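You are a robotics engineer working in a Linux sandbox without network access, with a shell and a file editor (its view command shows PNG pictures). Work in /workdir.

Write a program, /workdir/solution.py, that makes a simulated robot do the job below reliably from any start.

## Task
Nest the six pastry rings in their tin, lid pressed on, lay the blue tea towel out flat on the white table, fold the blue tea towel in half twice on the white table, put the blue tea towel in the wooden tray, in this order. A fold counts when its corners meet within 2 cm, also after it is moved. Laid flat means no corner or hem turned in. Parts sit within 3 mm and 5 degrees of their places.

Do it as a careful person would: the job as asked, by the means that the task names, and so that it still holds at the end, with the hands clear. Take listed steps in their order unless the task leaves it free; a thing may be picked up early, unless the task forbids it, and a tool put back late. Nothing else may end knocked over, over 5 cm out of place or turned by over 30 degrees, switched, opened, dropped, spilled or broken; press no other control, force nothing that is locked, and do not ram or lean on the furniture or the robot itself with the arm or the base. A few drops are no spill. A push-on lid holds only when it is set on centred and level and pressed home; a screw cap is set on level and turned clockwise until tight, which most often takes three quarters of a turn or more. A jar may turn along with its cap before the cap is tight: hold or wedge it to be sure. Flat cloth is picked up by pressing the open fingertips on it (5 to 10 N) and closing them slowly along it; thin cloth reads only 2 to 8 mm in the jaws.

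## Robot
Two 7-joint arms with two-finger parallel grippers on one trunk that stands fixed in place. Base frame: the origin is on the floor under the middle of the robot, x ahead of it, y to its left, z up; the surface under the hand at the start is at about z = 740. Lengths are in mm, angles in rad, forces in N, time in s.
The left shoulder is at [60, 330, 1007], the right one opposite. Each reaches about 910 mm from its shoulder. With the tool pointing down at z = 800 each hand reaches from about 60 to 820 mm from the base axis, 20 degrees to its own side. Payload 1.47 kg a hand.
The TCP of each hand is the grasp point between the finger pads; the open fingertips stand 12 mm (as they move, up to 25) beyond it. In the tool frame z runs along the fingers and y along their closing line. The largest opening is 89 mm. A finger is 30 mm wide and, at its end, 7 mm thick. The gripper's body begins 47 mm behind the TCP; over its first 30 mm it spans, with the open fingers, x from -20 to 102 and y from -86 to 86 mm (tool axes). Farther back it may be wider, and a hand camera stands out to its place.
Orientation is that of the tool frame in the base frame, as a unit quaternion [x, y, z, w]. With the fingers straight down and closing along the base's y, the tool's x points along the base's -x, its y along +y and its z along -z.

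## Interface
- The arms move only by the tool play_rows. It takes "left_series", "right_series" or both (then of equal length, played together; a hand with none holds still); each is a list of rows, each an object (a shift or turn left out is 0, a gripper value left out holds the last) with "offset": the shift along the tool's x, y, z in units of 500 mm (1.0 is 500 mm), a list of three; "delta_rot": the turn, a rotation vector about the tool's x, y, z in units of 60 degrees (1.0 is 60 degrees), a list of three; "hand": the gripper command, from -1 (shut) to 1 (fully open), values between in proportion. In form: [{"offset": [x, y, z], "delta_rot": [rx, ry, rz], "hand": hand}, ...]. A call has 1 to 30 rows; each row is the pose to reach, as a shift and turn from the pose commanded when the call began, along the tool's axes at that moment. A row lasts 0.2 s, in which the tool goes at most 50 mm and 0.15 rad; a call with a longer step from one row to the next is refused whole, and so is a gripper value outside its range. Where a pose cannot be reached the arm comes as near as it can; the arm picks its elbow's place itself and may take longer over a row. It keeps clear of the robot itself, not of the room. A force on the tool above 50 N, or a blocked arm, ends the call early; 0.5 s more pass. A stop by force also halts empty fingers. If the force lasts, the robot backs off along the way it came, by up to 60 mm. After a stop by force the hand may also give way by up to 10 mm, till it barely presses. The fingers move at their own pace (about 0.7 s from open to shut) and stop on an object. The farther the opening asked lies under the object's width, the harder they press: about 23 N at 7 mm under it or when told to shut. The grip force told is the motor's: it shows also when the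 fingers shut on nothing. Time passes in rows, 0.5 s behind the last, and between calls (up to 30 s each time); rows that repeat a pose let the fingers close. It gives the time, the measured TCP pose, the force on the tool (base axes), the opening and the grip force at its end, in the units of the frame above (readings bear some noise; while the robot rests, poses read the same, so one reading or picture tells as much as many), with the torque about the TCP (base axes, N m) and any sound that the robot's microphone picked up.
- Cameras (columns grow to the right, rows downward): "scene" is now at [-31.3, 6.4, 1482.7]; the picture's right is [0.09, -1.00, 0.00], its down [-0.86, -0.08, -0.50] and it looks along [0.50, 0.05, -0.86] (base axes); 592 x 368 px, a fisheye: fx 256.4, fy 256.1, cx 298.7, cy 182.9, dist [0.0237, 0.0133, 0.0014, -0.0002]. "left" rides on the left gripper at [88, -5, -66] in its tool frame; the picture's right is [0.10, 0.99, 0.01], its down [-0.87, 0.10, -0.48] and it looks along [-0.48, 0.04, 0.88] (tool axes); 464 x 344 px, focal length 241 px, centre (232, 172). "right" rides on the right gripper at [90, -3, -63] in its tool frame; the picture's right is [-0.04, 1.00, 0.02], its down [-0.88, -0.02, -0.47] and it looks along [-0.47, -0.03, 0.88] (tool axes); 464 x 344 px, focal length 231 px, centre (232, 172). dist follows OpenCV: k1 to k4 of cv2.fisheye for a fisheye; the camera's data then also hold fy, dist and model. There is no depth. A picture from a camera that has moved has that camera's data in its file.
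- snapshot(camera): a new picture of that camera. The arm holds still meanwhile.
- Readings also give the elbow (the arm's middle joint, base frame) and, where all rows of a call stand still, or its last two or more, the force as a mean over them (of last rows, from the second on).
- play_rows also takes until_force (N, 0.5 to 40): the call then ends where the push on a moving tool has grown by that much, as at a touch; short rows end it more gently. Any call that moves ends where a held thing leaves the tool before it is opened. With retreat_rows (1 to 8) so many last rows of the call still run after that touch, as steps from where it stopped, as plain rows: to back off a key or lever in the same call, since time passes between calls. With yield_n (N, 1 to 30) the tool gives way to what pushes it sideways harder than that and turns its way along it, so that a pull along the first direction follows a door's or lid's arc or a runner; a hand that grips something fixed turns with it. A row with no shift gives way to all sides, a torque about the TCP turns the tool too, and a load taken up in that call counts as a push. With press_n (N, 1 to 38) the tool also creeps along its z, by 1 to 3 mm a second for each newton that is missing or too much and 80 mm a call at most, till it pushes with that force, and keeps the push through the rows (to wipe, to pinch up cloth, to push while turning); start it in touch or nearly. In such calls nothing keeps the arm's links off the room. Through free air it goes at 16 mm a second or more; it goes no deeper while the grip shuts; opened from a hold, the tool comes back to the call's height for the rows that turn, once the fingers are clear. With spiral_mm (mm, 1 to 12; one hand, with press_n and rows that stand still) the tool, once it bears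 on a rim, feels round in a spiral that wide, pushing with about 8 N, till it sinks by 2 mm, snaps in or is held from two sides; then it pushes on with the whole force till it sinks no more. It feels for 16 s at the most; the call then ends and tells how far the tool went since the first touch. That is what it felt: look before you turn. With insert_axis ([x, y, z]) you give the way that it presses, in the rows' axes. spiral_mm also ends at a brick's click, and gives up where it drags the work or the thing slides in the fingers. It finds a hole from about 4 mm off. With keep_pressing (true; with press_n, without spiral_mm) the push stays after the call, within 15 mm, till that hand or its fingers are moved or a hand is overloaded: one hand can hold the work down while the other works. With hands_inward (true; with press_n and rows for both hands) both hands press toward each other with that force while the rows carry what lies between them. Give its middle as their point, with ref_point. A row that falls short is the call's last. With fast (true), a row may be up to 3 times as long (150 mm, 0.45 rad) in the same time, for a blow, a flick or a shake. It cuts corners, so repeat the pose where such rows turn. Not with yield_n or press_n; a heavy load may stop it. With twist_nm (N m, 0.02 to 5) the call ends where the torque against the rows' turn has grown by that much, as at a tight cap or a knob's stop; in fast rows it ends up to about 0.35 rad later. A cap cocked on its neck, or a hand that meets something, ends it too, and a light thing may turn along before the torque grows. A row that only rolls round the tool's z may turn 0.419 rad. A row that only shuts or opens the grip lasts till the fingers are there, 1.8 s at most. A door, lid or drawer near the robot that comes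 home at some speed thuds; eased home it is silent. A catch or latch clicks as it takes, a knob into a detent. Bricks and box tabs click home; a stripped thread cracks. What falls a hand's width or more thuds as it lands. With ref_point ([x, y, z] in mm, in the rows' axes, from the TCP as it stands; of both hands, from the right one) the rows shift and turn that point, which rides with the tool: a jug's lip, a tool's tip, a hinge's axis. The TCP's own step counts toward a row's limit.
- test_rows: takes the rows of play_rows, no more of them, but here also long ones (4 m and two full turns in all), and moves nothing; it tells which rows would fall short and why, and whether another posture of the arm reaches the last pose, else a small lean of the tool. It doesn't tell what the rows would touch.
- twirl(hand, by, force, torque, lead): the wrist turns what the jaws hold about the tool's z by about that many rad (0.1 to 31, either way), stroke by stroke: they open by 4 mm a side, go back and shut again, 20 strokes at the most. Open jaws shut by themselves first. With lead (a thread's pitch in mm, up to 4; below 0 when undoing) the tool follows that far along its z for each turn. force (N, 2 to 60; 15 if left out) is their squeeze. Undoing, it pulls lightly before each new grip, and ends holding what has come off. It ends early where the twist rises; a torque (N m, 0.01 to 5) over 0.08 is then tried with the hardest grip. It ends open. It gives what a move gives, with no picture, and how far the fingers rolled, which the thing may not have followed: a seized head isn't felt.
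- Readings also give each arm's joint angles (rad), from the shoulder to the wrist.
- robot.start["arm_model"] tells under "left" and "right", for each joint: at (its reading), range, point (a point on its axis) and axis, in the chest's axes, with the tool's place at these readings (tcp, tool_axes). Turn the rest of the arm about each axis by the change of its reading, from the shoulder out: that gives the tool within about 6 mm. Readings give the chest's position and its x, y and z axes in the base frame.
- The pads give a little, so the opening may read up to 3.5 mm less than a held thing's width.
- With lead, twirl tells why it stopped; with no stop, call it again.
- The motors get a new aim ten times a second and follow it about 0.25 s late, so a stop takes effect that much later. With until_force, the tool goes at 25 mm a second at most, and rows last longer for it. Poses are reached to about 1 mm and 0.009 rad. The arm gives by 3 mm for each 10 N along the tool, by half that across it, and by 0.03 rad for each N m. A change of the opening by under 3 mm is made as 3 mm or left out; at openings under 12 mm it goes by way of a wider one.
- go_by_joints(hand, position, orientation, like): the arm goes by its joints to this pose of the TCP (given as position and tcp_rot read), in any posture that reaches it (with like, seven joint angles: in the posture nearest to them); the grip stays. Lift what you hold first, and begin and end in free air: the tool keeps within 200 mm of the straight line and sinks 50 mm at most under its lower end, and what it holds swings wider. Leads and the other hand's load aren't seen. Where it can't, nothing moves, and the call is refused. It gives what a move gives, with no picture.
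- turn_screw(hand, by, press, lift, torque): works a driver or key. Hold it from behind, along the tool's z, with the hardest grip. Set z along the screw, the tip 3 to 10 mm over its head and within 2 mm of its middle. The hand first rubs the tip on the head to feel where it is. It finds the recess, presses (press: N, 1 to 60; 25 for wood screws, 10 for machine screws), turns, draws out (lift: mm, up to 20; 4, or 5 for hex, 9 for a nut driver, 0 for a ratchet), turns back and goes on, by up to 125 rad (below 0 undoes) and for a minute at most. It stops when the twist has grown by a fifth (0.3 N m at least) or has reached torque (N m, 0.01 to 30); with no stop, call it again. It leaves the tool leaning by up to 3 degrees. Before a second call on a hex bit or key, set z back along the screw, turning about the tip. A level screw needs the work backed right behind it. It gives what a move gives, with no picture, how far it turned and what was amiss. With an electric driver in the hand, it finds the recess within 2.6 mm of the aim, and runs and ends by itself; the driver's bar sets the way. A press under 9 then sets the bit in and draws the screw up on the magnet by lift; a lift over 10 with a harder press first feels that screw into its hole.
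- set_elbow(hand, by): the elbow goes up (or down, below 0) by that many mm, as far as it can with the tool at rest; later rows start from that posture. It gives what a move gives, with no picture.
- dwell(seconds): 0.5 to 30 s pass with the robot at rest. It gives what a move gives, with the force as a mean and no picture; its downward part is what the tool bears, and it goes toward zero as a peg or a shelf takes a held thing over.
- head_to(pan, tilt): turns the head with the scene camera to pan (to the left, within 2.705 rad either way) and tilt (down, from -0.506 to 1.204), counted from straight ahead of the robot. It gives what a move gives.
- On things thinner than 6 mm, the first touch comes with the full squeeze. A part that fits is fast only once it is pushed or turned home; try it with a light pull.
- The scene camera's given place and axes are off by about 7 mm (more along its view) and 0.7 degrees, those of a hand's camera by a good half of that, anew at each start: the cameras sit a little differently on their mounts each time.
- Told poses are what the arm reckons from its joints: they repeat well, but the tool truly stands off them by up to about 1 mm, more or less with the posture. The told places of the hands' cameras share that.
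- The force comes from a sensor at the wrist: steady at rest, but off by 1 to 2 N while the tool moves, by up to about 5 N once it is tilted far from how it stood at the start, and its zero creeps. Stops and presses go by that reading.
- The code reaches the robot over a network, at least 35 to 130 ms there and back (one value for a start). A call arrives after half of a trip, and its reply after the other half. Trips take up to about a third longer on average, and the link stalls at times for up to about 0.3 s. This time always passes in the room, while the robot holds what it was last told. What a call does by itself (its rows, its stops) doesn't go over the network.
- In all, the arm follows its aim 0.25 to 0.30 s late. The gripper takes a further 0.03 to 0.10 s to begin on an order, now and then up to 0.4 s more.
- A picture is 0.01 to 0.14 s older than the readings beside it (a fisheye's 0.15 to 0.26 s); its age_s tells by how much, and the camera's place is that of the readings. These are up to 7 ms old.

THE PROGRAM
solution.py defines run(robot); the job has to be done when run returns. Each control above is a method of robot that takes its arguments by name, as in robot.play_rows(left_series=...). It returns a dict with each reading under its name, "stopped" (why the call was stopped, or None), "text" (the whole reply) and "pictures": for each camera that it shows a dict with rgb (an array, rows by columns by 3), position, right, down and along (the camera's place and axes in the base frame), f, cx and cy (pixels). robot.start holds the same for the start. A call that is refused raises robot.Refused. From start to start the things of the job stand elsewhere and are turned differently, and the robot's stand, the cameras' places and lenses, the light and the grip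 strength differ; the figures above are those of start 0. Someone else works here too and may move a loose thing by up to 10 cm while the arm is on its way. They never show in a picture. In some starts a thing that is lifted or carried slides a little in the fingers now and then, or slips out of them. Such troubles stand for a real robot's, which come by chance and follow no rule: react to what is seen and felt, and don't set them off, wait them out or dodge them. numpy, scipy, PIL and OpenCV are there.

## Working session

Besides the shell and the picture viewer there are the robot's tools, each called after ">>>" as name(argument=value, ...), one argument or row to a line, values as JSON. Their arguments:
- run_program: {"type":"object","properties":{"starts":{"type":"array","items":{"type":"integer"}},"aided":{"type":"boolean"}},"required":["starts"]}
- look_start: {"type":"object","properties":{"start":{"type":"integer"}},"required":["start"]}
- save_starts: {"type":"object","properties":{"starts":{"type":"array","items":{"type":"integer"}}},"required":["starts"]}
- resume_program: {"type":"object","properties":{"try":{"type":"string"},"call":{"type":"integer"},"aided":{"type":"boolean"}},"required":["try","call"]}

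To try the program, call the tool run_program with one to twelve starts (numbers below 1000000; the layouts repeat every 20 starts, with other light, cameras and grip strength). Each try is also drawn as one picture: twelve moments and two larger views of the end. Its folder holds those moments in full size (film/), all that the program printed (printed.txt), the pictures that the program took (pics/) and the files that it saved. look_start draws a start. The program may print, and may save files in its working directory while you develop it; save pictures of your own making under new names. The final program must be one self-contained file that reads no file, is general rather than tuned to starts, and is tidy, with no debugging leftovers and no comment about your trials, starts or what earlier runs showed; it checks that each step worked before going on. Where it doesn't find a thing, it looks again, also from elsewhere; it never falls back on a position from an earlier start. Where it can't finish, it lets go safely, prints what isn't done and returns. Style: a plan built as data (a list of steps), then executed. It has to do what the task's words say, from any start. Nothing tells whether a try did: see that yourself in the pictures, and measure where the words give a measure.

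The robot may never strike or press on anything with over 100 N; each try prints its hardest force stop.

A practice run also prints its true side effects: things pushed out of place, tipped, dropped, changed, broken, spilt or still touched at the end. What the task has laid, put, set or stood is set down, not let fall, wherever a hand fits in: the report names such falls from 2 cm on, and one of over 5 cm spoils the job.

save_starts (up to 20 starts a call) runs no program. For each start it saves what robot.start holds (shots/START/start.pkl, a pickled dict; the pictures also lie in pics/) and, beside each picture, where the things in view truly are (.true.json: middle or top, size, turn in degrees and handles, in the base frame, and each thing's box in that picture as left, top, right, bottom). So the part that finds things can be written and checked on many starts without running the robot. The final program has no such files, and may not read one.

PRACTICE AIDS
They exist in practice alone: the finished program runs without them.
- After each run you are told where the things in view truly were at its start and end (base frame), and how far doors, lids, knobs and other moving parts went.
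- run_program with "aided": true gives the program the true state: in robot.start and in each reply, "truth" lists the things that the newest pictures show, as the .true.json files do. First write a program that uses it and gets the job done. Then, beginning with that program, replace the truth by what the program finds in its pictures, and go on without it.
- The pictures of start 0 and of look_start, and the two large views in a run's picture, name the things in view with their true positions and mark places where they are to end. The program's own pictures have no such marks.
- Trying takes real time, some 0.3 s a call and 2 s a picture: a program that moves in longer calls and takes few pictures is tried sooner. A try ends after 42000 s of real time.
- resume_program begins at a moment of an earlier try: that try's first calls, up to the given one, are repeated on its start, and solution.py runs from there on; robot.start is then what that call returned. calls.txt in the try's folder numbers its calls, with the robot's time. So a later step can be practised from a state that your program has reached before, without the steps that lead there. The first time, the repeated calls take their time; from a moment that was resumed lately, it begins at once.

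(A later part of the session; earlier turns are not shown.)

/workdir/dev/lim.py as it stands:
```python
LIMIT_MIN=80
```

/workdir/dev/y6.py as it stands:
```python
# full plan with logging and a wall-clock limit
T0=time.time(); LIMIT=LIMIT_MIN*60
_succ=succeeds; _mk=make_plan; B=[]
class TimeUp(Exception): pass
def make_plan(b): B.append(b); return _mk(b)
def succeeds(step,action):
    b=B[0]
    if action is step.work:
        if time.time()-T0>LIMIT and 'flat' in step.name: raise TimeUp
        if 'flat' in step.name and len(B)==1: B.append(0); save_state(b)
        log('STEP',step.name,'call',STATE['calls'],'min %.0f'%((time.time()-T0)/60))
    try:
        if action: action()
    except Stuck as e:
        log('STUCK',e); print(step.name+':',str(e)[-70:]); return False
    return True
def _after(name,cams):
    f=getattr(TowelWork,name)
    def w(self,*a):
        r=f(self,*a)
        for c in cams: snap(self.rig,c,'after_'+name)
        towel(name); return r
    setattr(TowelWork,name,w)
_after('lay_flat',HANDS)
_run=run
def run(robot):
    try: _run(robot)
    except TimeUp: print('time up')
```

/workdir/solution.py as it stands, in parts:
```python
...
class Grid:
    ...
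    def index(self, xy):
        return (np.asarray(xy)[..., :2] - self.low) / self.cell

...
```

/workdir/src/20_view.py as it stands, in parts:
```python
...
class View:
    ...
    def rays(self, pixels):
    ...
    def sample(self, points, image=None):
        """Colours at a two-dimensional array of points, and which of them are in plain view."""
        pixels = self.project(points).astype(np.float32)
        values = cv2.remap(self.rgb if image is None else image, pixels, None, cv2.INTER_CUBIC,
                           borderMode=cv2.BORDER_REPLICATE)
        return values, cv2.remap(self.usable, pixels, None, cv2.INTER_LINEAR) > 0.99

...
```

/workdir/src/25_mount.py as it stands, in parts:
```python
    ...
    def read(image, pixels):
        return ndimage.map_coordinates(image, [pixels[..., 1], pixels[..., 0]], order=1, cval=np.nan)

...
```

>>> resume_program(
  try="111_start174",
  call=181,
  aided=true,
)

```text
start 174: the program ran to its end; ended at 404 s after 93 calls; force stops 0; side effects: none; picture: runs/113_start174/film.png
truly, at the start (base frame, mm): smallest pastry ring middle [430.0, -17.0, 757.0], turned 21.0 degrees; very small pastry ring middle [426.0, 190.0, 757.0], turned 86.0 degrees; small pastry ring middle [419.0, 109.0, 757.0], turned -160.0 degrees; medium pastry ring middle [407.0, -128.0, 757.0], turned -91.0 degrees; large pastry ring middle [412.0, -200.0, 757.0], turned -109.0 degrees; largest pastry ring middle [437.0, -292.0, 757.0], turned -92.0 degrees; tin lid middle [532.0, 16.0, 756.0], turned -105.0 degrees; blue tea towel middle [631.0, -141.0, 767.0], its own corners [[736.0, -59.0, 743.0], [730.0, -157.0, 748.0], [519.0, -228.0, 743.0], [692.0, -119.0, 793.0]], 18% lying open; white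 table top [675.0, 237.0, 742.0], turned -92.0 degrees; linen tray top [567.0, -457.0, 748.0], turned -87.0 degrees; ring tin middle [585.0, 148.0, 761.0], turned -60.0 degrees; green t-shirt middle [571.0, 420.0, 770.0], its own corners (two of the hem, then the upper outer ends) [[621.0, 361.0, 744.0], [533.0, 400.0, 743.0], [636.0, 477.0, 743.0], [618.0, 435.0, 779.0]], the middle of its top edge [608.0, 444.0, 771.0], 22% lying open; wooden tray middle [567.0, -457.0, 757.0], turned -87.0 degrees
truly, at the end (base frame, mm): tin lid middle [587.0, 182.0, 786.0], turned -101.0 degrees; blue tea towel middle [631.0, -141.0, 767.0], its own corners [[736.0, -59.0, 743.0], [730.0, -157.0, 748.0], [519.0, -228.0, 743.0], [692.0, -119.0, 793.0]], 18% lying open; white table top [675.0, 237.0, 742.0], turned -92.0 degrees; linen tray top [567.0, -457.0, 748.0], turned -87.0 degrees; ring tin middle [587.0, 182.0, 761.0], turned -60.0 degrees; green t-shirt middle [571.0, 420.0, 770.0], its own corners (two of the hem, then the upper outer ends) [[621.0, 361.0, 744.0], [533.0, 400.0, 743.0], [636.0, 477.0, 743.0], [618.0, 435.0, 779.0]], the middle of its top edge [608.0, 444.0, 771.0], 22% lying open
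closed Part(centre=array([586.83688648, 184.03320927]), radius=34.1, score=1.8600167036056519)
TRUE tin [587. 182.] tin lid[ 0  0 25]/0 smalles[0 1 0]/0 very sm[0 2 0]/0 small p[0 1 0]/0 medium [0 2 0]/0 large p[1 1 0]/0 largest[0 1 0]/180
```

```bash
cd /workdir && tail -24 runs/113_start174/log.txt | cut -c1-260
```

```text
< trace_nested (., [585.8, 147.8], 10.50, 746.34) -> ([585.2, 148.3], 0.66) 
< measure_nested (., 10.50) -> True (Part([585.8, 147.8] r34 1.86), [-0.6, 0.5])TRUE tin [586. 148.] smalles[-1  1  0]/0 very sm[0 3 0]/0 small p[0 1 0]/0 medium [-1  2  0]/0 large p[0 1 0]/0 largest[0 1 0]/180
  #77 play 5  t=381 real 1.1    ('l', [529.7, 90.0, 856.9], [0.0, 0.4, -0.1], 88.4)
  #78 snap 36 left
< inspect (., Part([530.1, 54.8] r37 1.21)) -> (Part([530.7, 56.4] r37 1.63), left) 
  #79 play 4  t=382 real 1.0    ('l', [530.7, 56.4, 805.0], [0.1, -0.1, 0.1], 34.6)
  #80 play 5 {'until_force': 6} t=384 real 1.0    ('l', [530.1, 56.1, 779.8], [0.2, 0.0, 0.0], 34.6)
  #81 play 1  t=386 real 1.4    ('l', [530.2, 56.1, 780.0], [0.2, 0.1, 0.1], 21.4)
  #82 play 3  t=387 real 1.1    ('l', [529.6, 55.8, 824.9], [-0.1, 0.0, -0.1], 21.4)
< pick (., left, Part([530.7, 56.4] r37 1.63), [530.7, 56.4, 780.3, 1.6, 0.0, 0.0]) -> None 
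  #83 play 7  t=389 real 1.7    ('l', [585.7, 198.4, 825.6], [-0.4, -0.2, -0.4], 21.4)
  #84 snap 37 left
< fetch (., 37.00) -> Part([585.7, 198.4] r37 1.63) (Part([585.7, 148.0] r34 1.86), [-0.6, 0.5])TRUE tin [586. 148.] smalles[-1  1  0]/0 very sm[0 3 0]/0 small p[0 1 0]/0 medium [-1  2  0]/0 large p[0 1 0]/0 largest[0 1 0]/180
  #85 play 2  t=390 real 0.9    ('l', [585.6, 148.5, 825.4], [-0.2, 0.5, -0.5], 21.4)
  #86 play 7 {'until_force': 4} t=392 real 3.2 stopped in row 7 (left hand): the force on the tool changed by as much as was asked; the commanded pose n   ('l', [585.5, 147.3, 812.1], [0.0, 0.5, 0.5], 21.4)
< lower_into_tin (., Part([585.7, 198.4] r37 1.63), [585.7, 148.0], [585.7, 148.0], 30.00, 4.00) -> None 
  #87 play 8 {'press_n': 14} t=394 real 5.3    ('l', [586.8, 146.4, 811.3], [-4.1, 3.3, 14.3], 21.4)
  #88 play 8 {'press_n': 22} t=396 real 5.4   HEARD : snap ('l', [587.1, 145.9, 807.5], [-6.0, 3.6, 21.4], 21.4)
  #89 play 13  t=400 real 7.5    ('l', [587.5, 180.3, 807.3], [0.2, -3.7, 13.4], 21.4)
< clear_lane (.) -> None TRUE tin [588. 182.] tin lid[ 0  0 25]/0 smalles[-1  1  0]/0 very sm[-1  2  0]/0 small p[-1  0  0]/0 medium [-1  2  0]/0 large p[0 1 0]/0 largest[0 1 0]/180
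  #90 play 1  t=401 real 2.3    ('l', [587.7, 180.3, 807.0], [0.2, 0.0, 0.2], 45.2)
  #91 play 2  t=402 real 0.7    ('l', [585.1, 185.4, 858.1], [-0.1, 0.2, -0.4], 45.2)
  #92 play 5  t=404 real 1.0    ('l', [587.2, 234.5, 837.2], [-0.3, 0.3, -0.1], 45.2)
  #93 snap 38 left
```

```bash
cd /workdir && ls && ls src && wc -l src/*.py && cat src/*.py > /tmp/clean.py && python -m pyflakes /tmp/clean.py 2>&1 | head -30
```

```text
__pycache__
dev
pics
runs
shots
solution.py
src
src_bak057
src_bak065
src_bak075
src_bak083
src_bak085
src_bak095
src_bak100
src_bak102
src_bak108
src_bak110
src_bak111
start0
view
00_head.py
10_geometry.py
20_view.py
25_mount.py
30_circles.py
32_scene.py
34_cloth.py
35_arms.py
40_rig.py
50_bench.py
60_tin.py
70_hands.py
72_towel.py
90_plan.py
   57 src/00_head.py
   80 src/10_geometry.py
   90 src/20_view.py
   67 src/25_mount.py
  167 src/30_circles.py
   64 src/32_scene.py
  163 src/34_cloth.py
   58 src/35_arms.py
  142 src/40_rig.py
  139 src/50_bench.py
  281 src/60_tin.py
  158 src/70_hands.py
  472 src/72_towel.py
   60 src/90_plan.py
 1998 total
python3.13: No module named pyflakes
```

```bash
cd /workdir && cat src/00_head.py src/90_plan.py
```

```text
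"""Nest six pastry rings in their tin, close it, then spread, fold and put away a tea towel.

Lengths are in mm, angles in rad and forces in N; places are in the robot's base frame.
"""
from contextlib import suppress
from dataclasses import dataclass
from functools import cached_property, partial
from typing import Callable, Optional

import cv2
import numpy as np
from scipy import ndimage, optimize, signal
from scipy.spatial.distance import cdist
from scipy.spatial.transform import Rotation

HANDS = ("left", "right")
SIDE = {"left": 1, "right": -1}
OTHER = {"left": "right", "right": "left"}
SHOULDER = {hand: np.array([60.0, 330.0 * SIDE[hand]]) for hand in HANDS}
EASY_REACH = 630.0  # from the shoulder, seen from above, with the tool pointing down
FULL_REACH = 690.0
LEAST_REACH = 215.0  # from either shoulder to a wrist
SHOULDER_Z = 1007.0
ARM_LENGTH = 636.0  # from the shoulder to the wrist's bend, a little short of straight
WRIST_CRANK = 76.0
WRIST_LENGTH = 247.0
WRIST_RANGE = 2.85
OPEN = 89.0
FINGER_WIDTH = 30.0
FINGER_THICKNESS = 7.0
ROUGH_TABLE_Z = 740.0

RING_NAMES = ("largest", "large", "medium", "small", "very small", "smallest")
RING_RADII = (29.5, 25.7, 21.9, 18.1, 14.3, 10.5)
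RING_HEIGHT = 30.0
WALL = 1.8
TIN_RADIUS = 34.1
TIN_HEIGHT = 37.0
TIN_FLOOR = 4.0
LID_RADIUS = 37.0
LID_HEIGHT = 9.0
LID_SEAT = 30.0  # the height of the lid's lower edge on the closed tin
KNOB_RADIUS = 11.0
TRAY_SIZE = (300.0, 230.0)
TRAY_HEIGHT = 30.0
TRAY_FLOOR = 6.0
TRAY_WALL = 8.0
TOWEL_LENGTH = 470.0
TOWEL_WIDTH = 330.0
TOWEL_ROWS = 12  # of blue squares, each with a pale stripe on one side
STRIPE = 0.3  # the stripe's share of a row


class Stuck(Exception):
    """A step cannot be finished."""


# ---------------------------------------------------------------- the plan


@dataclass
class Step:
    """A step of the job. Its functions raise Stuck where they fail.

    check: looks whether the step's result holds; the steps without one test theirs as they go.
    """
    name: str
    work: Callable
    let_go: Callable
    tries: int
    check: Optional[Callable] = None


def make_plan(bench):
    tin, towel, park = TinWork(bench), TowelWork(bench), partial(bench.park, *HANDS)
    return [
        Step("look over the table", bench.explore, park, 3),
        *[Step(f"nest the {name} ring", partial(tin.nest, radius), tin.let_go, 7)
          for name, radius in zip(RING_NAMES, RING_RADII)],
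        Step("press the lid on", tin.close, tin.let_go, 7),
        Step("lay the towel out flat", towel.spread, towel.let_go, 10, towel.check_flat),
        Step("fold the towel in half", towel.fold, towel.let_go, 5, partial(towel.sheet, 1)),
        Step("fold the towel in half again", towel.fold_again, towel.let_go, 5, partial(towel.sheet, 2)),
        Step("put the towel in the tray", towel.put_away, towel.let_go, 4, towel.check_put_away),
        Step("slide the tray back to its place", towel.return_tray, park, 4, towel.check_tray_home),
        Step("clear the hands", park, park, 2),
    ]


def succeeds(step, action):
    try:
        if action:
            action()
    except Stuck as trouble:
        print(f"{step.name}: {trouble}")
        return False
    return True


def run(robot):
    """Work through the plan; after a failure, go on behind the last step whose result holds."""
    plan, done = make_plan(Bench(robot)), 0
    while done < len(plan):
        step = plan[done]
        done += 1
        if succeeds(step, step.work) and succeeds(step, step.check):
            continue
        succeeds(step, step.let_go)
        step.tries -= 1
        if not step.check:
            done -= 1
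        while done and not succeeds(plan[done - 1], plan[done - 1].check):
            done -= 1
        if step.tries <= 0 and step in plan[done:]:
            print("Not done:", "; ".join(step.name for step in plan[done:-1]))
            return
    print("Done.")
```

```bash
cd /workdir && cat > dev/unused.py <<'EOF'
import ast,re,sys,collections
src=open('/tmp/clean.py').read()
t=ast.parse(src)
names=collections.Counter()
for n in ast.walk(t):
    if isinstance(n,ast.Name) and isinstance(n.ctx,ast.Load): names[n.id]+=1
    if isinstance(n,ast.Attribute) and isinstance(n.ctx,ast.Load): names[n.attr]+=1
    if isinstance(n,ast.keyword) and n.arg: names['kw:'+n.arg]+=1
for n in ast.walk(t):
    if isinstance(n,(ast.FunctionDef,ast.ClassDef)) and not names[n.name] and not n.name.startswith('__'): print('unused def',n.name,n.lineno)
    if isinstance(n,ast.Attribute) and isinstance(n.ctx,ast.Store) and not names[n.attr]: print('unused attr',n.attr,n.lineno)
for n in t.body:
    if isinstance(n,ast.Assign):
        for x in ast.walk(n.targets[0]):
            if isinstance(x,ast.Name) and not names[x.id]: print('unused const',x.id)
    if isinstance(n,(ast.Import,ast.ImportFrom)):
        for a in n.names:
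            if not names[(a.asname or a.name)]: print('unused import',a.name)
for f in ast.walk(t):
    if isinstance(f,ast.FunctionDef):
        st={x.id for x in ast.walk(f) if isinstance(x,ast.Name) and isinstance(x.ctx,ast.Store)}
        ld={x.id for x in ast.walk(f) if isinstance(x,ast.Name) and isinstance(x.ctx,ast.Load)}
        for v in st-ld:
            if v!='_': print('unused local',f.name,v)
        for a in f.args.args:
            if a.arg not in ld and a.arg!='self': print('unused arg',f.name,a.arg)
import builtins
defined={x.id for x in ast.walk(t) if isinstance(x,ast.Name) and isinstance(x.ctx,ast.Store)}|{x.name for x in ast.walk(t) if isinstance(x,(ast.FunctionDef,ast.ClassDef))}|{x.arg for x in ast.walk(t) if isinstance(x,ast.arg)}|set(dir(builtins))|{(a.asname or a.name) for n in t.body if isinstance(n,(ast.Import,ast.ImportFrom)) for a in n.names}|{x.name for x in ast.walk(t) if isinstance(x,ast.ExceptHandler)}
for x in ast.walk(t):
    if isinstance(x,ast.Name) and isinstance(x.ctx,ast.Load) and x.id not in defined: print('undefined',x.id,x.lineno)
print('max line',max(len(l) for l in src.splitlines()))
for i,l in enumerate(src.splitlines(),1):
    if 'print(' in l or 'truth' in l or 'open(' in l: print(i,l.strip())
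EOF
python dev/unused.py; cat src/25_mount.py src/32_scene.py
```

```text
unused def clearance 697
unused def on_plane 180
unused local find_front_edge row
max line 136
1976 print(f"{step.name}: {trouble}")
1996 print("Not done:", "; ".join(step.name for step in plan[done:-1]))
1998 print("Done.")
# ---------------------------------------------------------------- how the hand cameras sit

# A finger's outline as its camera sees it: two ends of each edge and the way out of the finger,
# in tool axes, counted from the middle of the pad's tip.
FINGER_OUTLINE = (
    ((15.6, 3.0, -0.5), (15.6, 6.0, -0.5), (1, 0, 1)),
    ((10.0, 0.0, 0.1), (-10.0, 0.0, 0.1), (0, -1, 1)),
    ((-14.15, 0.0, -5.0), (-14.15, 0.0, -30.0), (-1, -1, 0)),
    ((15.9, 7.0, -3.0), (15.9, 7.0, -11.0), (1, 1, 0)),
    ((8.1, 13.75, -20.0), (8.1, 13.75, -35.0), (1, 1, 0)),
)
MOUNT_SPREAD = np.array([2.5, 2.5, 7.0, 0.005, 0.005, 0.005])


def finger_outline(opening):
    """Points on both fingers' outlines, and for each a point along the edge and one outside."""
    triples = []
    for side in (1, -1):
        for start, end, outward in FINGER_OUTLINE:
            along = unit(np.subtract(end, start))
            for point in np.linspace(start, end, 8) + [0, opening / 2, fingertip(opening)]:
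                triples.append(np.array([point, point + along, point + outward]) * [1, side, 1])
    return np.array(triples)


def outline_in_picture(view, outline):
    pixels, along, outside = np.moveaxis(view.project(outline), 1, 0)
    normals = (along - pixels)[:, ::-1] * [1, -1]
    normals /= np.linalg.norm(normals, axis=1, keepdims=True)
    return pixels, normals * np.sign(((outside - pixels) * normals).sum(axis=1, keepdims=True))


def fit_mount(view, tcp, axes, opening):
    """The mount error that lays the fingers' known outline on the picture, and the share that fits."""
    outline = tcp + finger_outline(opening) @ axes.T
    grey = view.rgb.mean(axis=-1)

    def read(image, pixels):
        return ndimage.map_coordinates(image, [pixels[..., 1], pixels[..., 0]], order=1, cval=np.nan)

    def contrast(error):
        view.correct(error)
        pixels, normals = outline_in_picture(view, outline)
        return np.nansum(np.tanh(2 * (read(light, pixels + 2.5 * normals) - read(light, pixels - 2.5 * normals))))

    light = ndimage.gaussian_filter(brightness(view.rgb), 1.5)
    shifts = np.mgrid[-10:11:1.5, -10:11:1.5, -21:22:3.5].reshape(3, -1).T
    error = max((np.r_[shift, 0, 0, 0] for shift in shifts), key=contrast)
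    for reach in (4.0, 3.0, 3.0):
        view.correct(error)
        pixels, normals = outline_in_picture(view, outline)
        steps = np.linspace(-reach, reach, 41)
        rise = np.gradient(read(grey, pixels[:, None] + normals[:, None] * steps[:, None]), axis=1)
        seen = np.isfinite(rise).all(axis=1)
        weight = np.maximum(np.nan_to_num(rise), 0) ** 2 + 1e-9
        edges = pixels + normals * ((weight @ steps) / weight.sum(axis=1))[:, None]

        def misfit(values):
            view.correct(values)
            gaps = ((view.project(outline[:, 0]) - edges) * normals).sum(axis=1)
            return np.r_[gaps[seen], 0.5 * values / MOUNT_SPREAD]

        fit = optimize.least_squares(misfit, error, x_scale=MOUNT_SPREAD, loss="soft_l1", f_scale=0.7)
        error = fit.x
    return error, float(np.mean(np.abs(fit.fun[:-6]) < 0.8))


# ---------------------------------------------------------------- the table and the tray


@dataclass
class Frame:
    """A place on the table with a direction; local coordinates run ahead and to the left."""
    origin: np.ndarray
    yaw: float

    @property
    def axes(self):
        return heading(self.yaw + np.array([0, np.pi / 2]))

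    def place(self, local):
        return self.origin + np.asarray(local, float) @ self.axes

    def local(self, xy):
        return (np.asarray(xy, float)[..., :2] - self.origin) @ self.axes.T


def rectangle(size):
    """Corners about the origin, counter-clockwise from the near right one."""
    return np.array([(-1, -1), (1, -1), (1, 1), (-1, 1)]) * np.asarray(size) / 2


def find_front_edge(views, z):
    """The table's frame: its origin lies on the front edge, straight ahead of the robot."""
    depths, across = np.arange(170.0, 450.0, 2.0), np.arange(-260.0, 400.0, 6.0)
    yaws = np.radians(np.arange(-14, 14.1, 0.25))
    rise = np.zeros((len(yaws), len(depths)))
    for row, yaw in zip(rise, yaws):
        points = at(depths[:, None, None] * [1, 0] + across[:, None] * heading(yaw + np.pi / 2), z)
        for colours, seen in (view.sample(points) for view in views):
            slope = ndimage.gaussian_filter1d(brightness(colours), 1.5, axis=0, order=1)
            row += (np.tanh(30 * slope) * seen).sum(axis=1)
    yaw, depth = np.unravel_index(rise.argmax(), rise.shape)
    return Frame(np.array([depths[depth], 0.0]), yaws[yaw])


def find_tray(view, z, guesses):
    """The tray's frame, by laying its outline on the picture near the guesses, and how well it fits."""
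    red, blue = view.tints()
    wood = (red - blue - brightness(view.rgb)).astype(np.float32)
    corners = rectangle(TRAY_SIZE)
    sides = np.linspace(corners, np.roll(corners, -1, axis=0), 14)[1:-1].reshape(-1, 2)
    normals = np.tile([(0, -1), (1, 0), (0, 1), (-1, 0)], (12, 1))

    def fit(values, band):
        spin = np.exp(1j * values[:, 2:])
        points, outward = (np.stack([(part @ [1, 1j] * spin).real, (part @ [1, 1j] * spin).imag], axis=-1)
                           for part in (sides, normals))
        points = points + values[:, None, :2]
        height = z + TRAY_HEIGHT * (((points - view.position[:2]) * outward).sum(axis=-1) > 0)
        (inner, seen), (outer, _) = (view.sample(at(points + way * outward, height), wood) for way in (-band, band))
        return (np.tanh(2.5 * (inner - outer)) * seen).mean(axis=1)

    values = np.array([[*guess.origin, guess.yaw] for guess in guesses])
    steps = np.mgrid[-2:3, -2:3, -2:3].reshape(3, -1).T * [1, 1, 1 / 150]
    for band in (14.0, 8.0, 5.0, 3.0):
        values = (values[np.argsort(-fit(values, 1.7 * band))[:4], None] + 0.6 * band * steps).reshape(-1, 3)
    scores = fit(values, 4.0)
    return Frame(values[scores.argmax(), :2], values[scores.argmax(), 2]), float(scores.max())
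```

```bash
cd /workdir && cat src/60_tin.py
```

```text
# ---------------------------------------------------------------- the rings and the lid

GRIP_DEPTH = 9.0
CARRY = 45.0  # a carried part's lower edge, over the table
AHEAD = 50.0  # the TCP stands this far beyond a part that its camera looks at
TIN_YAW = np.pi / 2
CENTRED = 1.6


class TinWork:
    """Nests the rings and closes the tin. The left hand does it; the right one hands over far parts."""

    def __init__(self, bench):
        self.bench, self.rig = bench, bench.rig
        self.tin = None
        self.handled = None  # the part that was last picked up
        self.hollow = np.zeros(2)  # the innermost ring's centre, from the tin's

    def grip_yaw(self, hand, part):
        """The yaw at which the fingers, and the camera's view, are freest of the part's neighbours."""
        half = grip_radius(part.radius)
        fingers = [(x, side * (half + y)) for x in (-15, 0, 15) for y in (2, 10, 22) for side in (1, -1)]
        yaws = np.array(yaw_choices(hand, part.centre, self.rig.aim[hand][3], np.pi / 12))
        room = self.bench.room([Frame(part.centre, yaw).place(fingers + [(-half - 30, 0)]) for yaw in yaws], part)
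        room = np.minimum(room, 12)
        return yaws[np.argmax(room.min(axis=1) + room.mean(axis=1) - np.abs(yaws - self.rig.aim[hand][3]))]

    def inspect(self, part):
        """Look at a part from close by: the part as it is now, and the hand that stands over it."""
        bench = self.bench
        for _ in range(3):
            hand = hand_for(part)
            yaw = TIN_YAW if part.radius == TIN_RADIUS else self.grip_yaw(hand, part)
            bench.park(OTHER[hand])
            bench.travel({hand: reaching(hand, part.centre + 0.7 * AHEAD * heading(yaw), bench.z + 90, yaw)}, opening=OPEN)
            expected = part
            seen = spot_parts(self.rig.look(hand), Grid.around(expected.centre, 150, 0.7), bench.z)
            part = min(seen, key=lambda other: distance(other.centre, expected.centre), default=None)
            bench.parts = distinct(seen + [old for old in bench.parts if distance(old.centre, expected.centre) > 55])
            if part is None or distance(part.centre, expected.centre) > 40:
                break
            if distance(part.centre, expected.centre) < 8 and part.radius == expected.radius and part in bench.parts:
                return part, hand
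        return None, None

    def locate(self, radius):
        """The part with this radius, and the hand over it; the table is searched again if it has gone."""
        bench = self.bench
        for depths in (None, *SWEEPS):
            if depths:
                bench.park(*HANDS)
                views = bench.sweep(depths)
                bench.note(views)
                if self.handled and all(part.radius != radius or part.score < 0.8 for part in bench.parts):
                    if self.handled.radius == radius != LID_RADIUS:
                        self.stand_up(self.handled, views["left"] + views["right"])
                    elif (self.handled.radius, radius) == (LID_RADIUS, TIN_RADIUS):
                        self.uncover(self.handled)
            tried = []
            for _ in range(4):
                likely = [part for part in bench.parts if abs(part.radius - radius) < 5
                          and (part.radius == LID_RADIUS) == (radius == LID_RADIUS)
                          and all(distance(part.centre, place) > 15 for place in tried)]
                if likely:
                    best = max(likely, key=lambda part: part.score - 0.15 * abs(part.radius - radius))
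                    tried.append(best.centre)
                    part, hand = self.inspect(best)
                    if part and part.radius == radius:
                        return part, hand
        raise Stuck("a part was not found")

    def holding(self, hand, radius):
        return -4.5 < self.rig.opening(hand) - 2 * grip_radius(radius) < 2.5

    def grip_pose(self, radius, xy, lift, yaw):
        """The pose that holds a part with its lower edge this far over the table."""
        tips = LID_HEIGHT + 4 if radius == LID_RADIUS else RING_HEIGHT - GRIP_DEPTH
        return tips_at(xy, self.bench.z + lift + tips, yaw, opening=2 * grip_radius(radius))

    def pick(self, hand, part, grip, gap=13.0):
        rig, width, self.handled = self.rig, 2 * grip_radius(part.radius), part
        rig.go(hand, shifted(grip, z=60), shifted(grip, z=GRIP_DEPTH + 16), step=25, opening=width + gap)
        if not rig.go(hand, grip, step=5, until_force=6):
            raise Stuck("the fingers met something beside a part")
        rig.grip([hand], width - 8)
        if not self.holding(hand, part.radius):
            rig.grip([hand], width + 13)
        rig.go(hand, shifted(grip, z=CARRY), step=20)
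        if not self.holding(hand, part.radius):
            raise Stuck("a part was not in the grip")

    def carry(self, hand, part, xy, yaw):
        """Carry a part low over the table, round the cloths and away from the edge."""
        bench, start, goal = self.bench, self.rig.aim[hand], self.grip_pose(part.radius, xy, CARRY, yaw)
        bends = Grid.around((start + goal) / 2, 180, 30).xy.reshape(-1, 2)
        ways = np.concatenate([np.linspace(start[:2], bends, 15), np.linspace(bends, goal[:2], 15)])
        gaps = bench.grid.sample(ndimage.distance_transform_edt(~bench.cloth) * bench.grid.cell, ways)
        crowded = np.maximum(part.radius + 25 - np.minimum(gaps, bench.table.local(ways)[..., 0]), 0).sum(axis=0)
        bend = (start + goal) / 2
        bend[:2] = bends[np.argmin(crowded + np.linalg.norm(np.diff(ways, axis=0), axis=-1).sum(axis=0))]
        arrived = self.rig.go(hand, bend, goal, step=30, hold=1)
        part.centre = self.rig.position(hand)[:2]
        if not (arrived and self.holding(hand, part.radius)):
            raise Stuck("a part did not arrive in the grip")

    def set_down(self, hand, part):
        self.carry(hand, part, self.bench.bare_spot(part.centre), SIDE[hand] * np.pi / 2)
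        self.land(hand, part)

    def land(self, hand, part):
        self.rig.shift([hand], z=-CARRY - 1, step=4, until_force=3)
        self.rig.grip([hand], 2 * grip_radius(part.radius) + 13)
        self.rig.shift([hand], z=60)

    def stand_up(self, ring, views):
        """If a ring lies on its side near where it was lost, take it with leaning fingers and swing it upright."""
        bench = self.bench
        for half, cell in ((160, 2.5), (8, 1.0)):
            places = Grid.around(ring.centre, half, cell).xy.reshape(-1, 2)
            free = (bench.room(places) > ring.radius - 5) & (bench.table.local(places)[:, 0] > 5)
            ring, axis = find_toppled(views, places[free], bench.z, ring.radius)
        if ring.score < 0.22:
            return
        hand, width = hand_for(ring), 2 * ring.radius
        yaw = min(yaw_choices(hand, ring.centre, axis),
                  key=lambda yaw: abs(distance(ring.centre - 100 * heading(yaw), SHOULDER[hand]) - 430))
        grip = tips_at(ring.centre - 2 * heading(yaw), bench.z + max(ring.radius - 8, 8), yaw, 0.38 * heading(yaw), width)
        bench.park(OTHER[hand])
        bench.travel({hand: shifted(grip, z=70)}, opening=OPEN)
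        self.pick(hand, ring, grip, 24)
        ring.centre, yaw = bench.bare_spot(ring.centre), SIDE[hand] * np.pi / 2
        bench.travel({hand: tips_at(ring.centre, bench.z + CARRY + 13, yaw, -heading(yaw), width)}, step=25)
        self.land(hand, ring)
        bench.parts.append(ring)

    def uncover(self, lid):
        """If the lid lies loose on the tin near where it was lost, put it back on the table."""
        bench = self.bench
        bench.park("right")
        for _ in range(3):
            bench.travel({"left": reaching("left", lid.centre + 15 * heading(TIN_YAW), bench.z + 125, TIN_YAW)}, opening=OPEN)
            lid = find_lid(self.rig.look("left"), Grid.around(lid.centre, 150, 0.7), bench.z + LID_SEAT + 3)
        if lid.score > 0.6:
            bench.parts = [lid, Part(lid.centre, TIN_RADIUS, lid.score)]
            self.pick("left", lid, self.grip_pose(LID_RADIUS, lid.centre, TIN_HEIGHT, TIN_YAW), 24)
            self.set_down("left", lid)

    def fetch(self, radius):
        """Bring a part over the tin in the left hand."""
        self.tin = self.tin or self.locate(TIN_RADIUS)[0]
        part, hand = self.locate(radius)
        self.pick(hand, part, self.grip_pose(radius, part.centre, 0, self.rig.aim[hand][3]))
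        if hand == "right":
            self.set_down(hand, part)
            return self.fetch(radius)
        self.carry(hand, part, self.tin.centre + AHEAD * heading(TIN_YAW), TIN_YAW)
        centre, score = trace_tin(self.rig.look(hand), self.tin.centre, self.bench.z, 4.0)
        if score < 0.37:
            self.set_down(hand, part)
            raise Stuck("the tin was no longer in its place")
        self.tin.centre = centre
        return part

    def lower_into_tin(self, part, entry, seat, lift, slack):
        """Let a part in at one place and down to another; if it jams, put it back on the table."""
        rig = self.rig
        over, inside, down = (self.grip_pose(part.radius, xy, height, TIN_YAW) for xy, height in
                              ((entry, TIN_HEIGHT + 5), (entry, max(lift, RING_HEIGHT - 2)), (seat, lift)))
        rig.go("left", shifted(over, z=3), step=25)
        rig.follow("left", 0.0)
        rig.go("left", over, inside, down, step=3, until_force=4)
        if not self.holding("left", part.radius):
            raise Stuck("a part left the grip over the tin")
        if rig.position("left")[2] > down[2] + slack:
            rig.go("left", shifted(over, z=3), step=20)
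            self.set_down("left", part)
            raise Stuck("a part did not go into its place")
        self.bench.parts.remove(part)

    def look_at_tin(self):
        place = self.tin.centre + AHEAD * heading(TIN_YAW)
        self.rig.go("left", shifted(self.rig.aim["left"], z=20), pose(place, self.bench.z + 95, TIN_YAW), step=30, hold=1)
        return self.rig.look("left")

    def measure_nested(self, radius):
        """Whether this ring is the innermost one on the tin's floor; notes where it stands."""
        view = self.look_at_tin()
        self.tin.centre, _ = trace_tin(view, self.tin.centre, self.bench.z, 5.0)
        traces = {size: trace_nested(view, self.tin.centre, size, self.bench.z + TIN_FLOOR)
                  for size in RING_RADII if 0 <= size - radius < 5}
        centre, score = traces[radius]
        nested = score >= max(0.17, *(other for _, other in traces.values()))
        if nested:
            self.hollow = centre - self.tin.centre
        return nested

    def centre_ring(self, radius, overshoot):
        """Dip a corner of the shut fingers into the innermost ring and push it to the middle."""
        tilt, depth, ahead = 0.75, 3.0, heading(TIN_YAW)
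        section = Frame(np.zeros(2), TIN_YAW).place(rectangle((2 * depth, 2 * FINGER_THICKNESS)))
        push = -unit(self.hollow)
        reach = overshoot + min(np.sqrt((corner @ push) ** 2 + (radius - WALL) ** 2 - corner @ corner) - corner @ push
                                for corner in section)

        def corner_at(offset, z):
            middle = self.tin.centre + offset + FINGER_WIDTH / 2 * np.cos(tilt) * -ahead
            top = self.bench.z + TIN_FLOOR + RING_HEIGHT
            return tips_at(middle, top + z + FINGER_WIDTH / 2 * np.sin(tilt), TIN_YAW, -tilt * ahead)

        self.rig.go("left", corner_at(self.hollow, 25), corner_at(self.hollow, 8), opening=0)
        self.rig.follow("left", 0.0)
        self.rig.go("left", corner_at(self.hollow, -depth), corner_at(reach * push, -depth), step=2, until_force=4)
        self.rig.go("left", corner_at((reach - 1) * push, 25), step=15)

    def nest(self, radius):
        if self.tin is None:
            self.tin, _ = self.locate(TIN_RADIUS)
            nested = self.measure_nested(radius)
        else:
            nested = False
        if not nested:
            ring = self.fetch(radius)
            entry = self.tin.centre + self.hollow
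            seat = entry - self.hollow * min(1.0, 1.0 / (np.linalg.norm(self.hollow) + 1e-9))
            fits = np.hypot(radius + 6 + FINGER_THICKNESS, FINGER_WIDTH / 2) < TIN_RADIUS - WALL
            tips = 1.0 + (TIN_FLOOR + RING_HEIGHT if fits else TIN_HEIGHT)
            self.lower_into_tin(ring, entry, seat, tips + GRIP_DEPTH - RING_HEIGHT, 8.0)
            self.rig.grip(["left"], 2 * radius + 5)
        for overshoot in (0.6, 1.1, 1.6, 1.0):
            if not self.measure_nested(radius):
                raise Stuck("the ring does not stand in the tin")
            if np.linalg.norm(self.hollow) < CENTRED:
                return
            self.centre_ring(radius, overshoot)
        raise Stuck("the ring stays off centre")

    def close(self):
        if self.tin is None:
            self.nest(RING_RADII[-1])
        rig, lid = self.rig, self.fetch(LID_RADIUS)
        self.lower_into_tin(lid, self.tin.centre, self.tin.centre, LID_SEAT, 4.0)
        for force in (14, 22, 30, 38, 38):
            rig.shift(["left"], hold=7, press_n=force)
            if "snap" in rig.now["text"]:
                break
        else:
            rig.shift(["left"], z=20, step=10)
            self.bench.parts.append(lid)
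            self.set_down("left", lid)
            raise Stuck("the lid did not snap on")
        self.clear_lane()
        rig.grip(["left"], 45)
        rig.shift(["left"], z=60)

    def clear_lane(self):
        """Slide the closed tin a little aside if it leaves the towel too narrow a lane."""
        bench = self.bench
        bench.tin = self.tin
        lacking = min(TOWEL_WIDTH + 50 - np.subtract(*bench.lane_sides()), 36)
        if lacking > 5:
            self.tin.centre = self.tin.centre + lacking * bench.table.axes[1]
            self.rig.go("left", self.grip_pose(LID_RADIUS, self.tin.centre, LID_SEAT, TIN_YAW), step=3)

    def let_go(self):
        """Set down what a hand still holds, and forget where the tin stood."""
        self.tin = None
        for hand in HANDS:
            if self.rig.now[f"{hand}_grasp_force"] > 5 and self.rig.opening(hand) > 10:
                self.rig.shift([hand], z=40)
                self.set_down(hand, Part(self.rig.position(hand)[:2], self.rig.opening(hand) / 2, 0.0))


def hand_for(part):
    near = distance(part.centre, SHOULDER["left"]) < EASY_REACH or part.centre[1] > 0
    return "left" if near or part.radius == TIN_RADIUS else "right"


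def grip_radius(radius):
    return KNOB_RADIUS if radius == LID_RADIUS else radius
```

```bash
cd /workdir && grep -n "clearance\|on_plane" src/*.py; cat src/20_view.py; sed -n 1,60p src/35_arms.py; grep -ln "clearance\|on_plane" dev/*.py | head -30
```

```text
src/20_view.py:43:    def on_plane(self, pixels, z):
src/35_arms.py:9:def clearance(tool, other):
# ---------------------------------------------------------------- pictures


class View:
    """A picture with its camera; `error` is the mount's shift and turn in the camera's axes."""

    def __init__(self, picture, error=None):
        self.picture = picture
        self.rgb = picture["rgb"].astype(np.float32)
        self.usable = np.ones(self.rgb.shape[:2], np.float32)
        self.white = None
        self.correct(np.zeros(6) if error is None else error)

    def correct(self, error):
        told = np.array([self.picture[axis] for axis in ("right", "down", "along")], float)
        self.position = np.asarray(self.picture["position"], float) + error[:3] @ told
        self.axes = turn(error[3:]) @ told

    def project(self, points):
        picture = self.picture
        x, y, z = np.moveaxis((points - self.position) @ self.axes.T, -1, 0)
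        if picture.get("model") == "fisheye":
            off_axis = np.hypot(x, y) + 1e-9
            angle = np.arctan2(off_axis, z)
            scale = angle * np.polyval([*picture["dist"][::-1], 1.0], angle ** 2) / off_axis
        else:
            scale = 1.0 / np.maximum(z, 1.0)
        return np.stack([picture["cx"] + picture["f"] * scale * x,
                         picture["cy"] + picture.get("fy", picture["f"]) * scale * y], axis=-1)

    def rays(self, pixels):
        picture = self.picture
        focal = [picture["f"], picture.get("fy", picture["f"])]
        flat = (np.asarray(pixels, float) - [picture["cx"], picture["cy"]]) / focal
        if picture.get("model") == "fisheye":
            angle = bent = np.linalg.norm(flat, axis=-1, keepdims=True) + 1e-9
            for _ in range(6):
                angle = bent / np.polyval([*picture["dist"][::-1], 1.0], angle ** 2)
            flat = flat * np.tan(np.minimum(angle, 1.5)) / bent
        rays = at(flat, 1.0) @ self.axes
        return rays / np.linalg.norm(rays, axis=-1, keepdims=True)

    def on_plane(self, pixels, z):
        rays = self.rays(pixels)
        return self.position[:2] + rays[..., :2] * (z - self.position[2]) / rays[..., 2:]

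    def sample(self, points, image=None):
        """Colours at a two-dimensional array of points, and which of them are in plain view."""
        pixels = self.project(points).astype(np.float32)
        values = cv2.remap(self.rgb if image is None else image, pixels, None, cv2.INTER_CUBIC,
                           borderMode=cv2.BORDER_REPLICATE)
        return values, cv2.remap(self.usable, pixels, None, cv2.INTER_LINEAR) > 0.99

    def tints(self):
        """Images of redness and blueness against green, both zero for the table's own colour."""
        white = table_white(self) if self.white is None else self.white
        logs = np.log(cv2.GaussianBlur(self.rgb, (0, 0), 0.7) / white + 0.08).astype(np.float32)
        return logs[..., 0] - logs[..., 1], logs[..., 2] - logs[..., 1]

    def hide_gripper(self, tcp, axes, opening, margin):
        inner, tip = opening / 2, fingertip(opening)
        boxes = [((-15, 15), (inner, inner + 8), (-40, tip)),
                 ((-16, 16), (inner, inner + 13), (-40, tip - 11)),
                 ((-20, 20), (inner, inner + 36), (-70, tip - 50)),
                 ((-20, 22), (0, 86), (-70, -44))]
        for xs, ys, zs in boxes:
            spans = [(low - margin, high + margin) for low, high in (xs, ys, zs)]
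            corners = np.stack(np.meshgrid(*spans), axis=-1).reshape(-1, 3)
            for side in (1, -1):
                pixels = self.project(tcp + (corners * [1, side, 1]) @ axes.T)
                cv2.fillConvexPoly(self.usable, cv2.convexHull(pixels.astype(np.int32)), 0)


def brightness(colours):
    return np.log(np.maximum(colours.mean(axis=-1), 0) + 25.0)


def table_white(view):
    """The table's colour: that of the picture's bright, even parts."""
    light = ndimage.gaussian_filter(brightness(view.rgb), 1.5)
    even = (ndimage.maximum_filter(light, 15) - ndimage.minimum_filter(light, 15) < 0.1) & (view.usable > 0)
    even &= light > np.percentile(light, 40)
    return np.median(view.rgb[even if even.sum() > 200 else light >= np.percentile(light, 90)], axis=0)


def largest_patch(mask):
    labels, count = ndimage.label(mask)
    return labels == 1 + np.bincount(labels.ravel())[1:].argmax() if count else mask


# ---------------------------------------------------------------- what the arms can do

# A hand as balls in tool axes (x, y, z, radius): fingers, body, camera and wrist.
HAND_BALLS = np.array([(0, 0, 10, 24), (0, 0, -20, 34), (0, 42, -70, 36), (0, -42, -70, 36),
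                       (0, 0, -115, 52), (0, 0, -170, 50), (0, 0, -240, 62),
                       (95, 0, -76, 32), (62, 0, -115, 22)], float)


def clearance(tool, other):
    """The gap between two hands."""
    first, second = (hand[:3] + HAND_BALLS[:, :3] @ tool_axes(hand).T for hand in (tool, other))
    apart = np.linalg.norm(first[:, None] - second, axis=-1)
    return float((apart - HAND_BALLS[:, 3] - HAND_BALLS[:, 3:]).min())


def wrist_from(hand, tool):
    """Where the tool's wrist is, from this hand's shoulder."""
    return tool[:3] - WRIST_LENGTH * tool_axes(tool)[:, 2] - at(SHOULDER[hand], SHOULDER_Z)


def arm_slack(hand, tool, bend=1):
    """How much farther the arm could stretch, with its wrist bent down (1) or turned over (-1)."""
    wrist = wrist_from(hand, tool)
    crank = unit(np.cross(tool_axes(tool)[:, 2], [-wrist[1], wrist[0], 0]))
    return ARM_LENGTH - float(np.linalg.norm(wrist - bend * WRIST_CRANK * crank))


def shoulder_room(tool):
    return min(np.linalg.norm(wrist_from(hand, tool)) for hand in HANDS) - LEAST_REACH


def tips_at(xy, z, yaw, lean=(0.0, 0.0), opening=0.0):
    """The pose that puts the middle between the fingertips at a place."""
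    tool = pose(xy, z, yaw, lean)
    tool[:3] -= fingertip(opening) * tool_axes(tool)[:, 2]
    return tool


def reaching(hand, xy, z, yaw, lean=(0.0, 0.0), bend=1):
    """Like tips_at, with the fingers leaning outward, or back from the shoulders, as far as it takes to get there."""
    cramped = shoulder_room(tips_at(xy, z, yaw, lean)) < 0
    way = heading(np.pi) if cramped else unit(np.subtract(xy[:2], SHOULDER[hand]))
    tools = [tips_at(xy, z, yaw, lean + extra * way) for extra in np.arange(0, 1.3, 0.025)]
    return max(tools, key=lambda tool: min(shoulder_room(tool) if cramped else arm_slack(hand, tool, bend), 0.0))


def within_wrist(hand, xy, yaw):
    """The nearest yaw that the wrist can take at this place."""
    middle = bearing(np.subtract(xy[:2], SHOULDER[hand])) + SIDE[hand] * np.pi
    return float(np.clip(yaw, middle - WRIST_RANGE, middle + WRIST_RANGE))


def yaw_choices(hand, xy, yaw, period=np.pi):
    """The yaws that are the same to the jaws and that the wrist can take."""
    yaws = yaw + period * np.arange(-round(12 / period), round(12 / period) + 1)
    return [choice for choice in yaws if within_wrist(hand, xy, choice) == choice]


dev/t10.py
dev/t21.py
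dev/t22.py
dev/t23.py
dev/t25.py
dev/t_cal2.py
dev/top.py
dev/tv.py
dev/x_base.py
dev/y4.py
```

```bash
cd /workdir && grep -n "HAND_BALLS\|\.rays(" src/*.py; grep -n "clearance\|on_plane\|HAND_BALLS\|rays(" dev/y_base.py dev/lim.py dev/y6.py
```

```text
src/20_view.py:44:        rays = self.rays(pixels)
src/35_arms.py:4:HAND_BALLS = np.array([(0, 0, 10, 24), (0, 0, -20, 34), (0, 42, -70, 36), (0, -42, -70, 36),
src/35_arms.py:11:    first, second = (hand[:3] + HAND_BALLS[:, :3] @ tool_axes(hand).T for hand in (tool, other))
src/35_arms.py:13:    return float((apart - HAND_BALLS[:, 3] - HAND_BALLS[:, 3:]).min())
```

```bash
cd /workdir && cp -r src src_bak113 && python - <<'EOF'
import re
p='src/20_view.py'; s=open(p).read()
a=s.index('    def rays(self'); b=s.index('    def sample(self')
open(p,'w').write(s[:a]+s[b:])
p='src/35_arms.py'; s=open(p).read()
a=s.index('# A hand as balls'); b=s.index('def wrist_from')
open(p,'w').write(s[:a]+'\n'+s[b:])
EOF
head -8 src/35_arms.py; cat src/*.py > /tmp/clean.py; python dev/unused.py; cp /tmp/clean.py solution.py; python -c "import solution; print(solution.run)"; awk 'length>125' solution.py | wc -l
```

```text
# ---------------------------------------------------------------- what the arms can do


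def wrist_from(hand, tool):
    """Where the tool's wrist is, from this hand's shoulder."""
    return tool[:3] - WRIST_LENGTH * tool_axes(tool)[:, 2] - at(SHOULDER[hand], SHOULDER_Z)


unused local find_front_edge row
max line 136
1948 print(f"{step.name}: {trouble}")
1968 print("Not done:", "; ".join(step.name for step in plan[done:-1]))
1970 print("Done.")
<function run at 0x7fec19f1b420>
11
```

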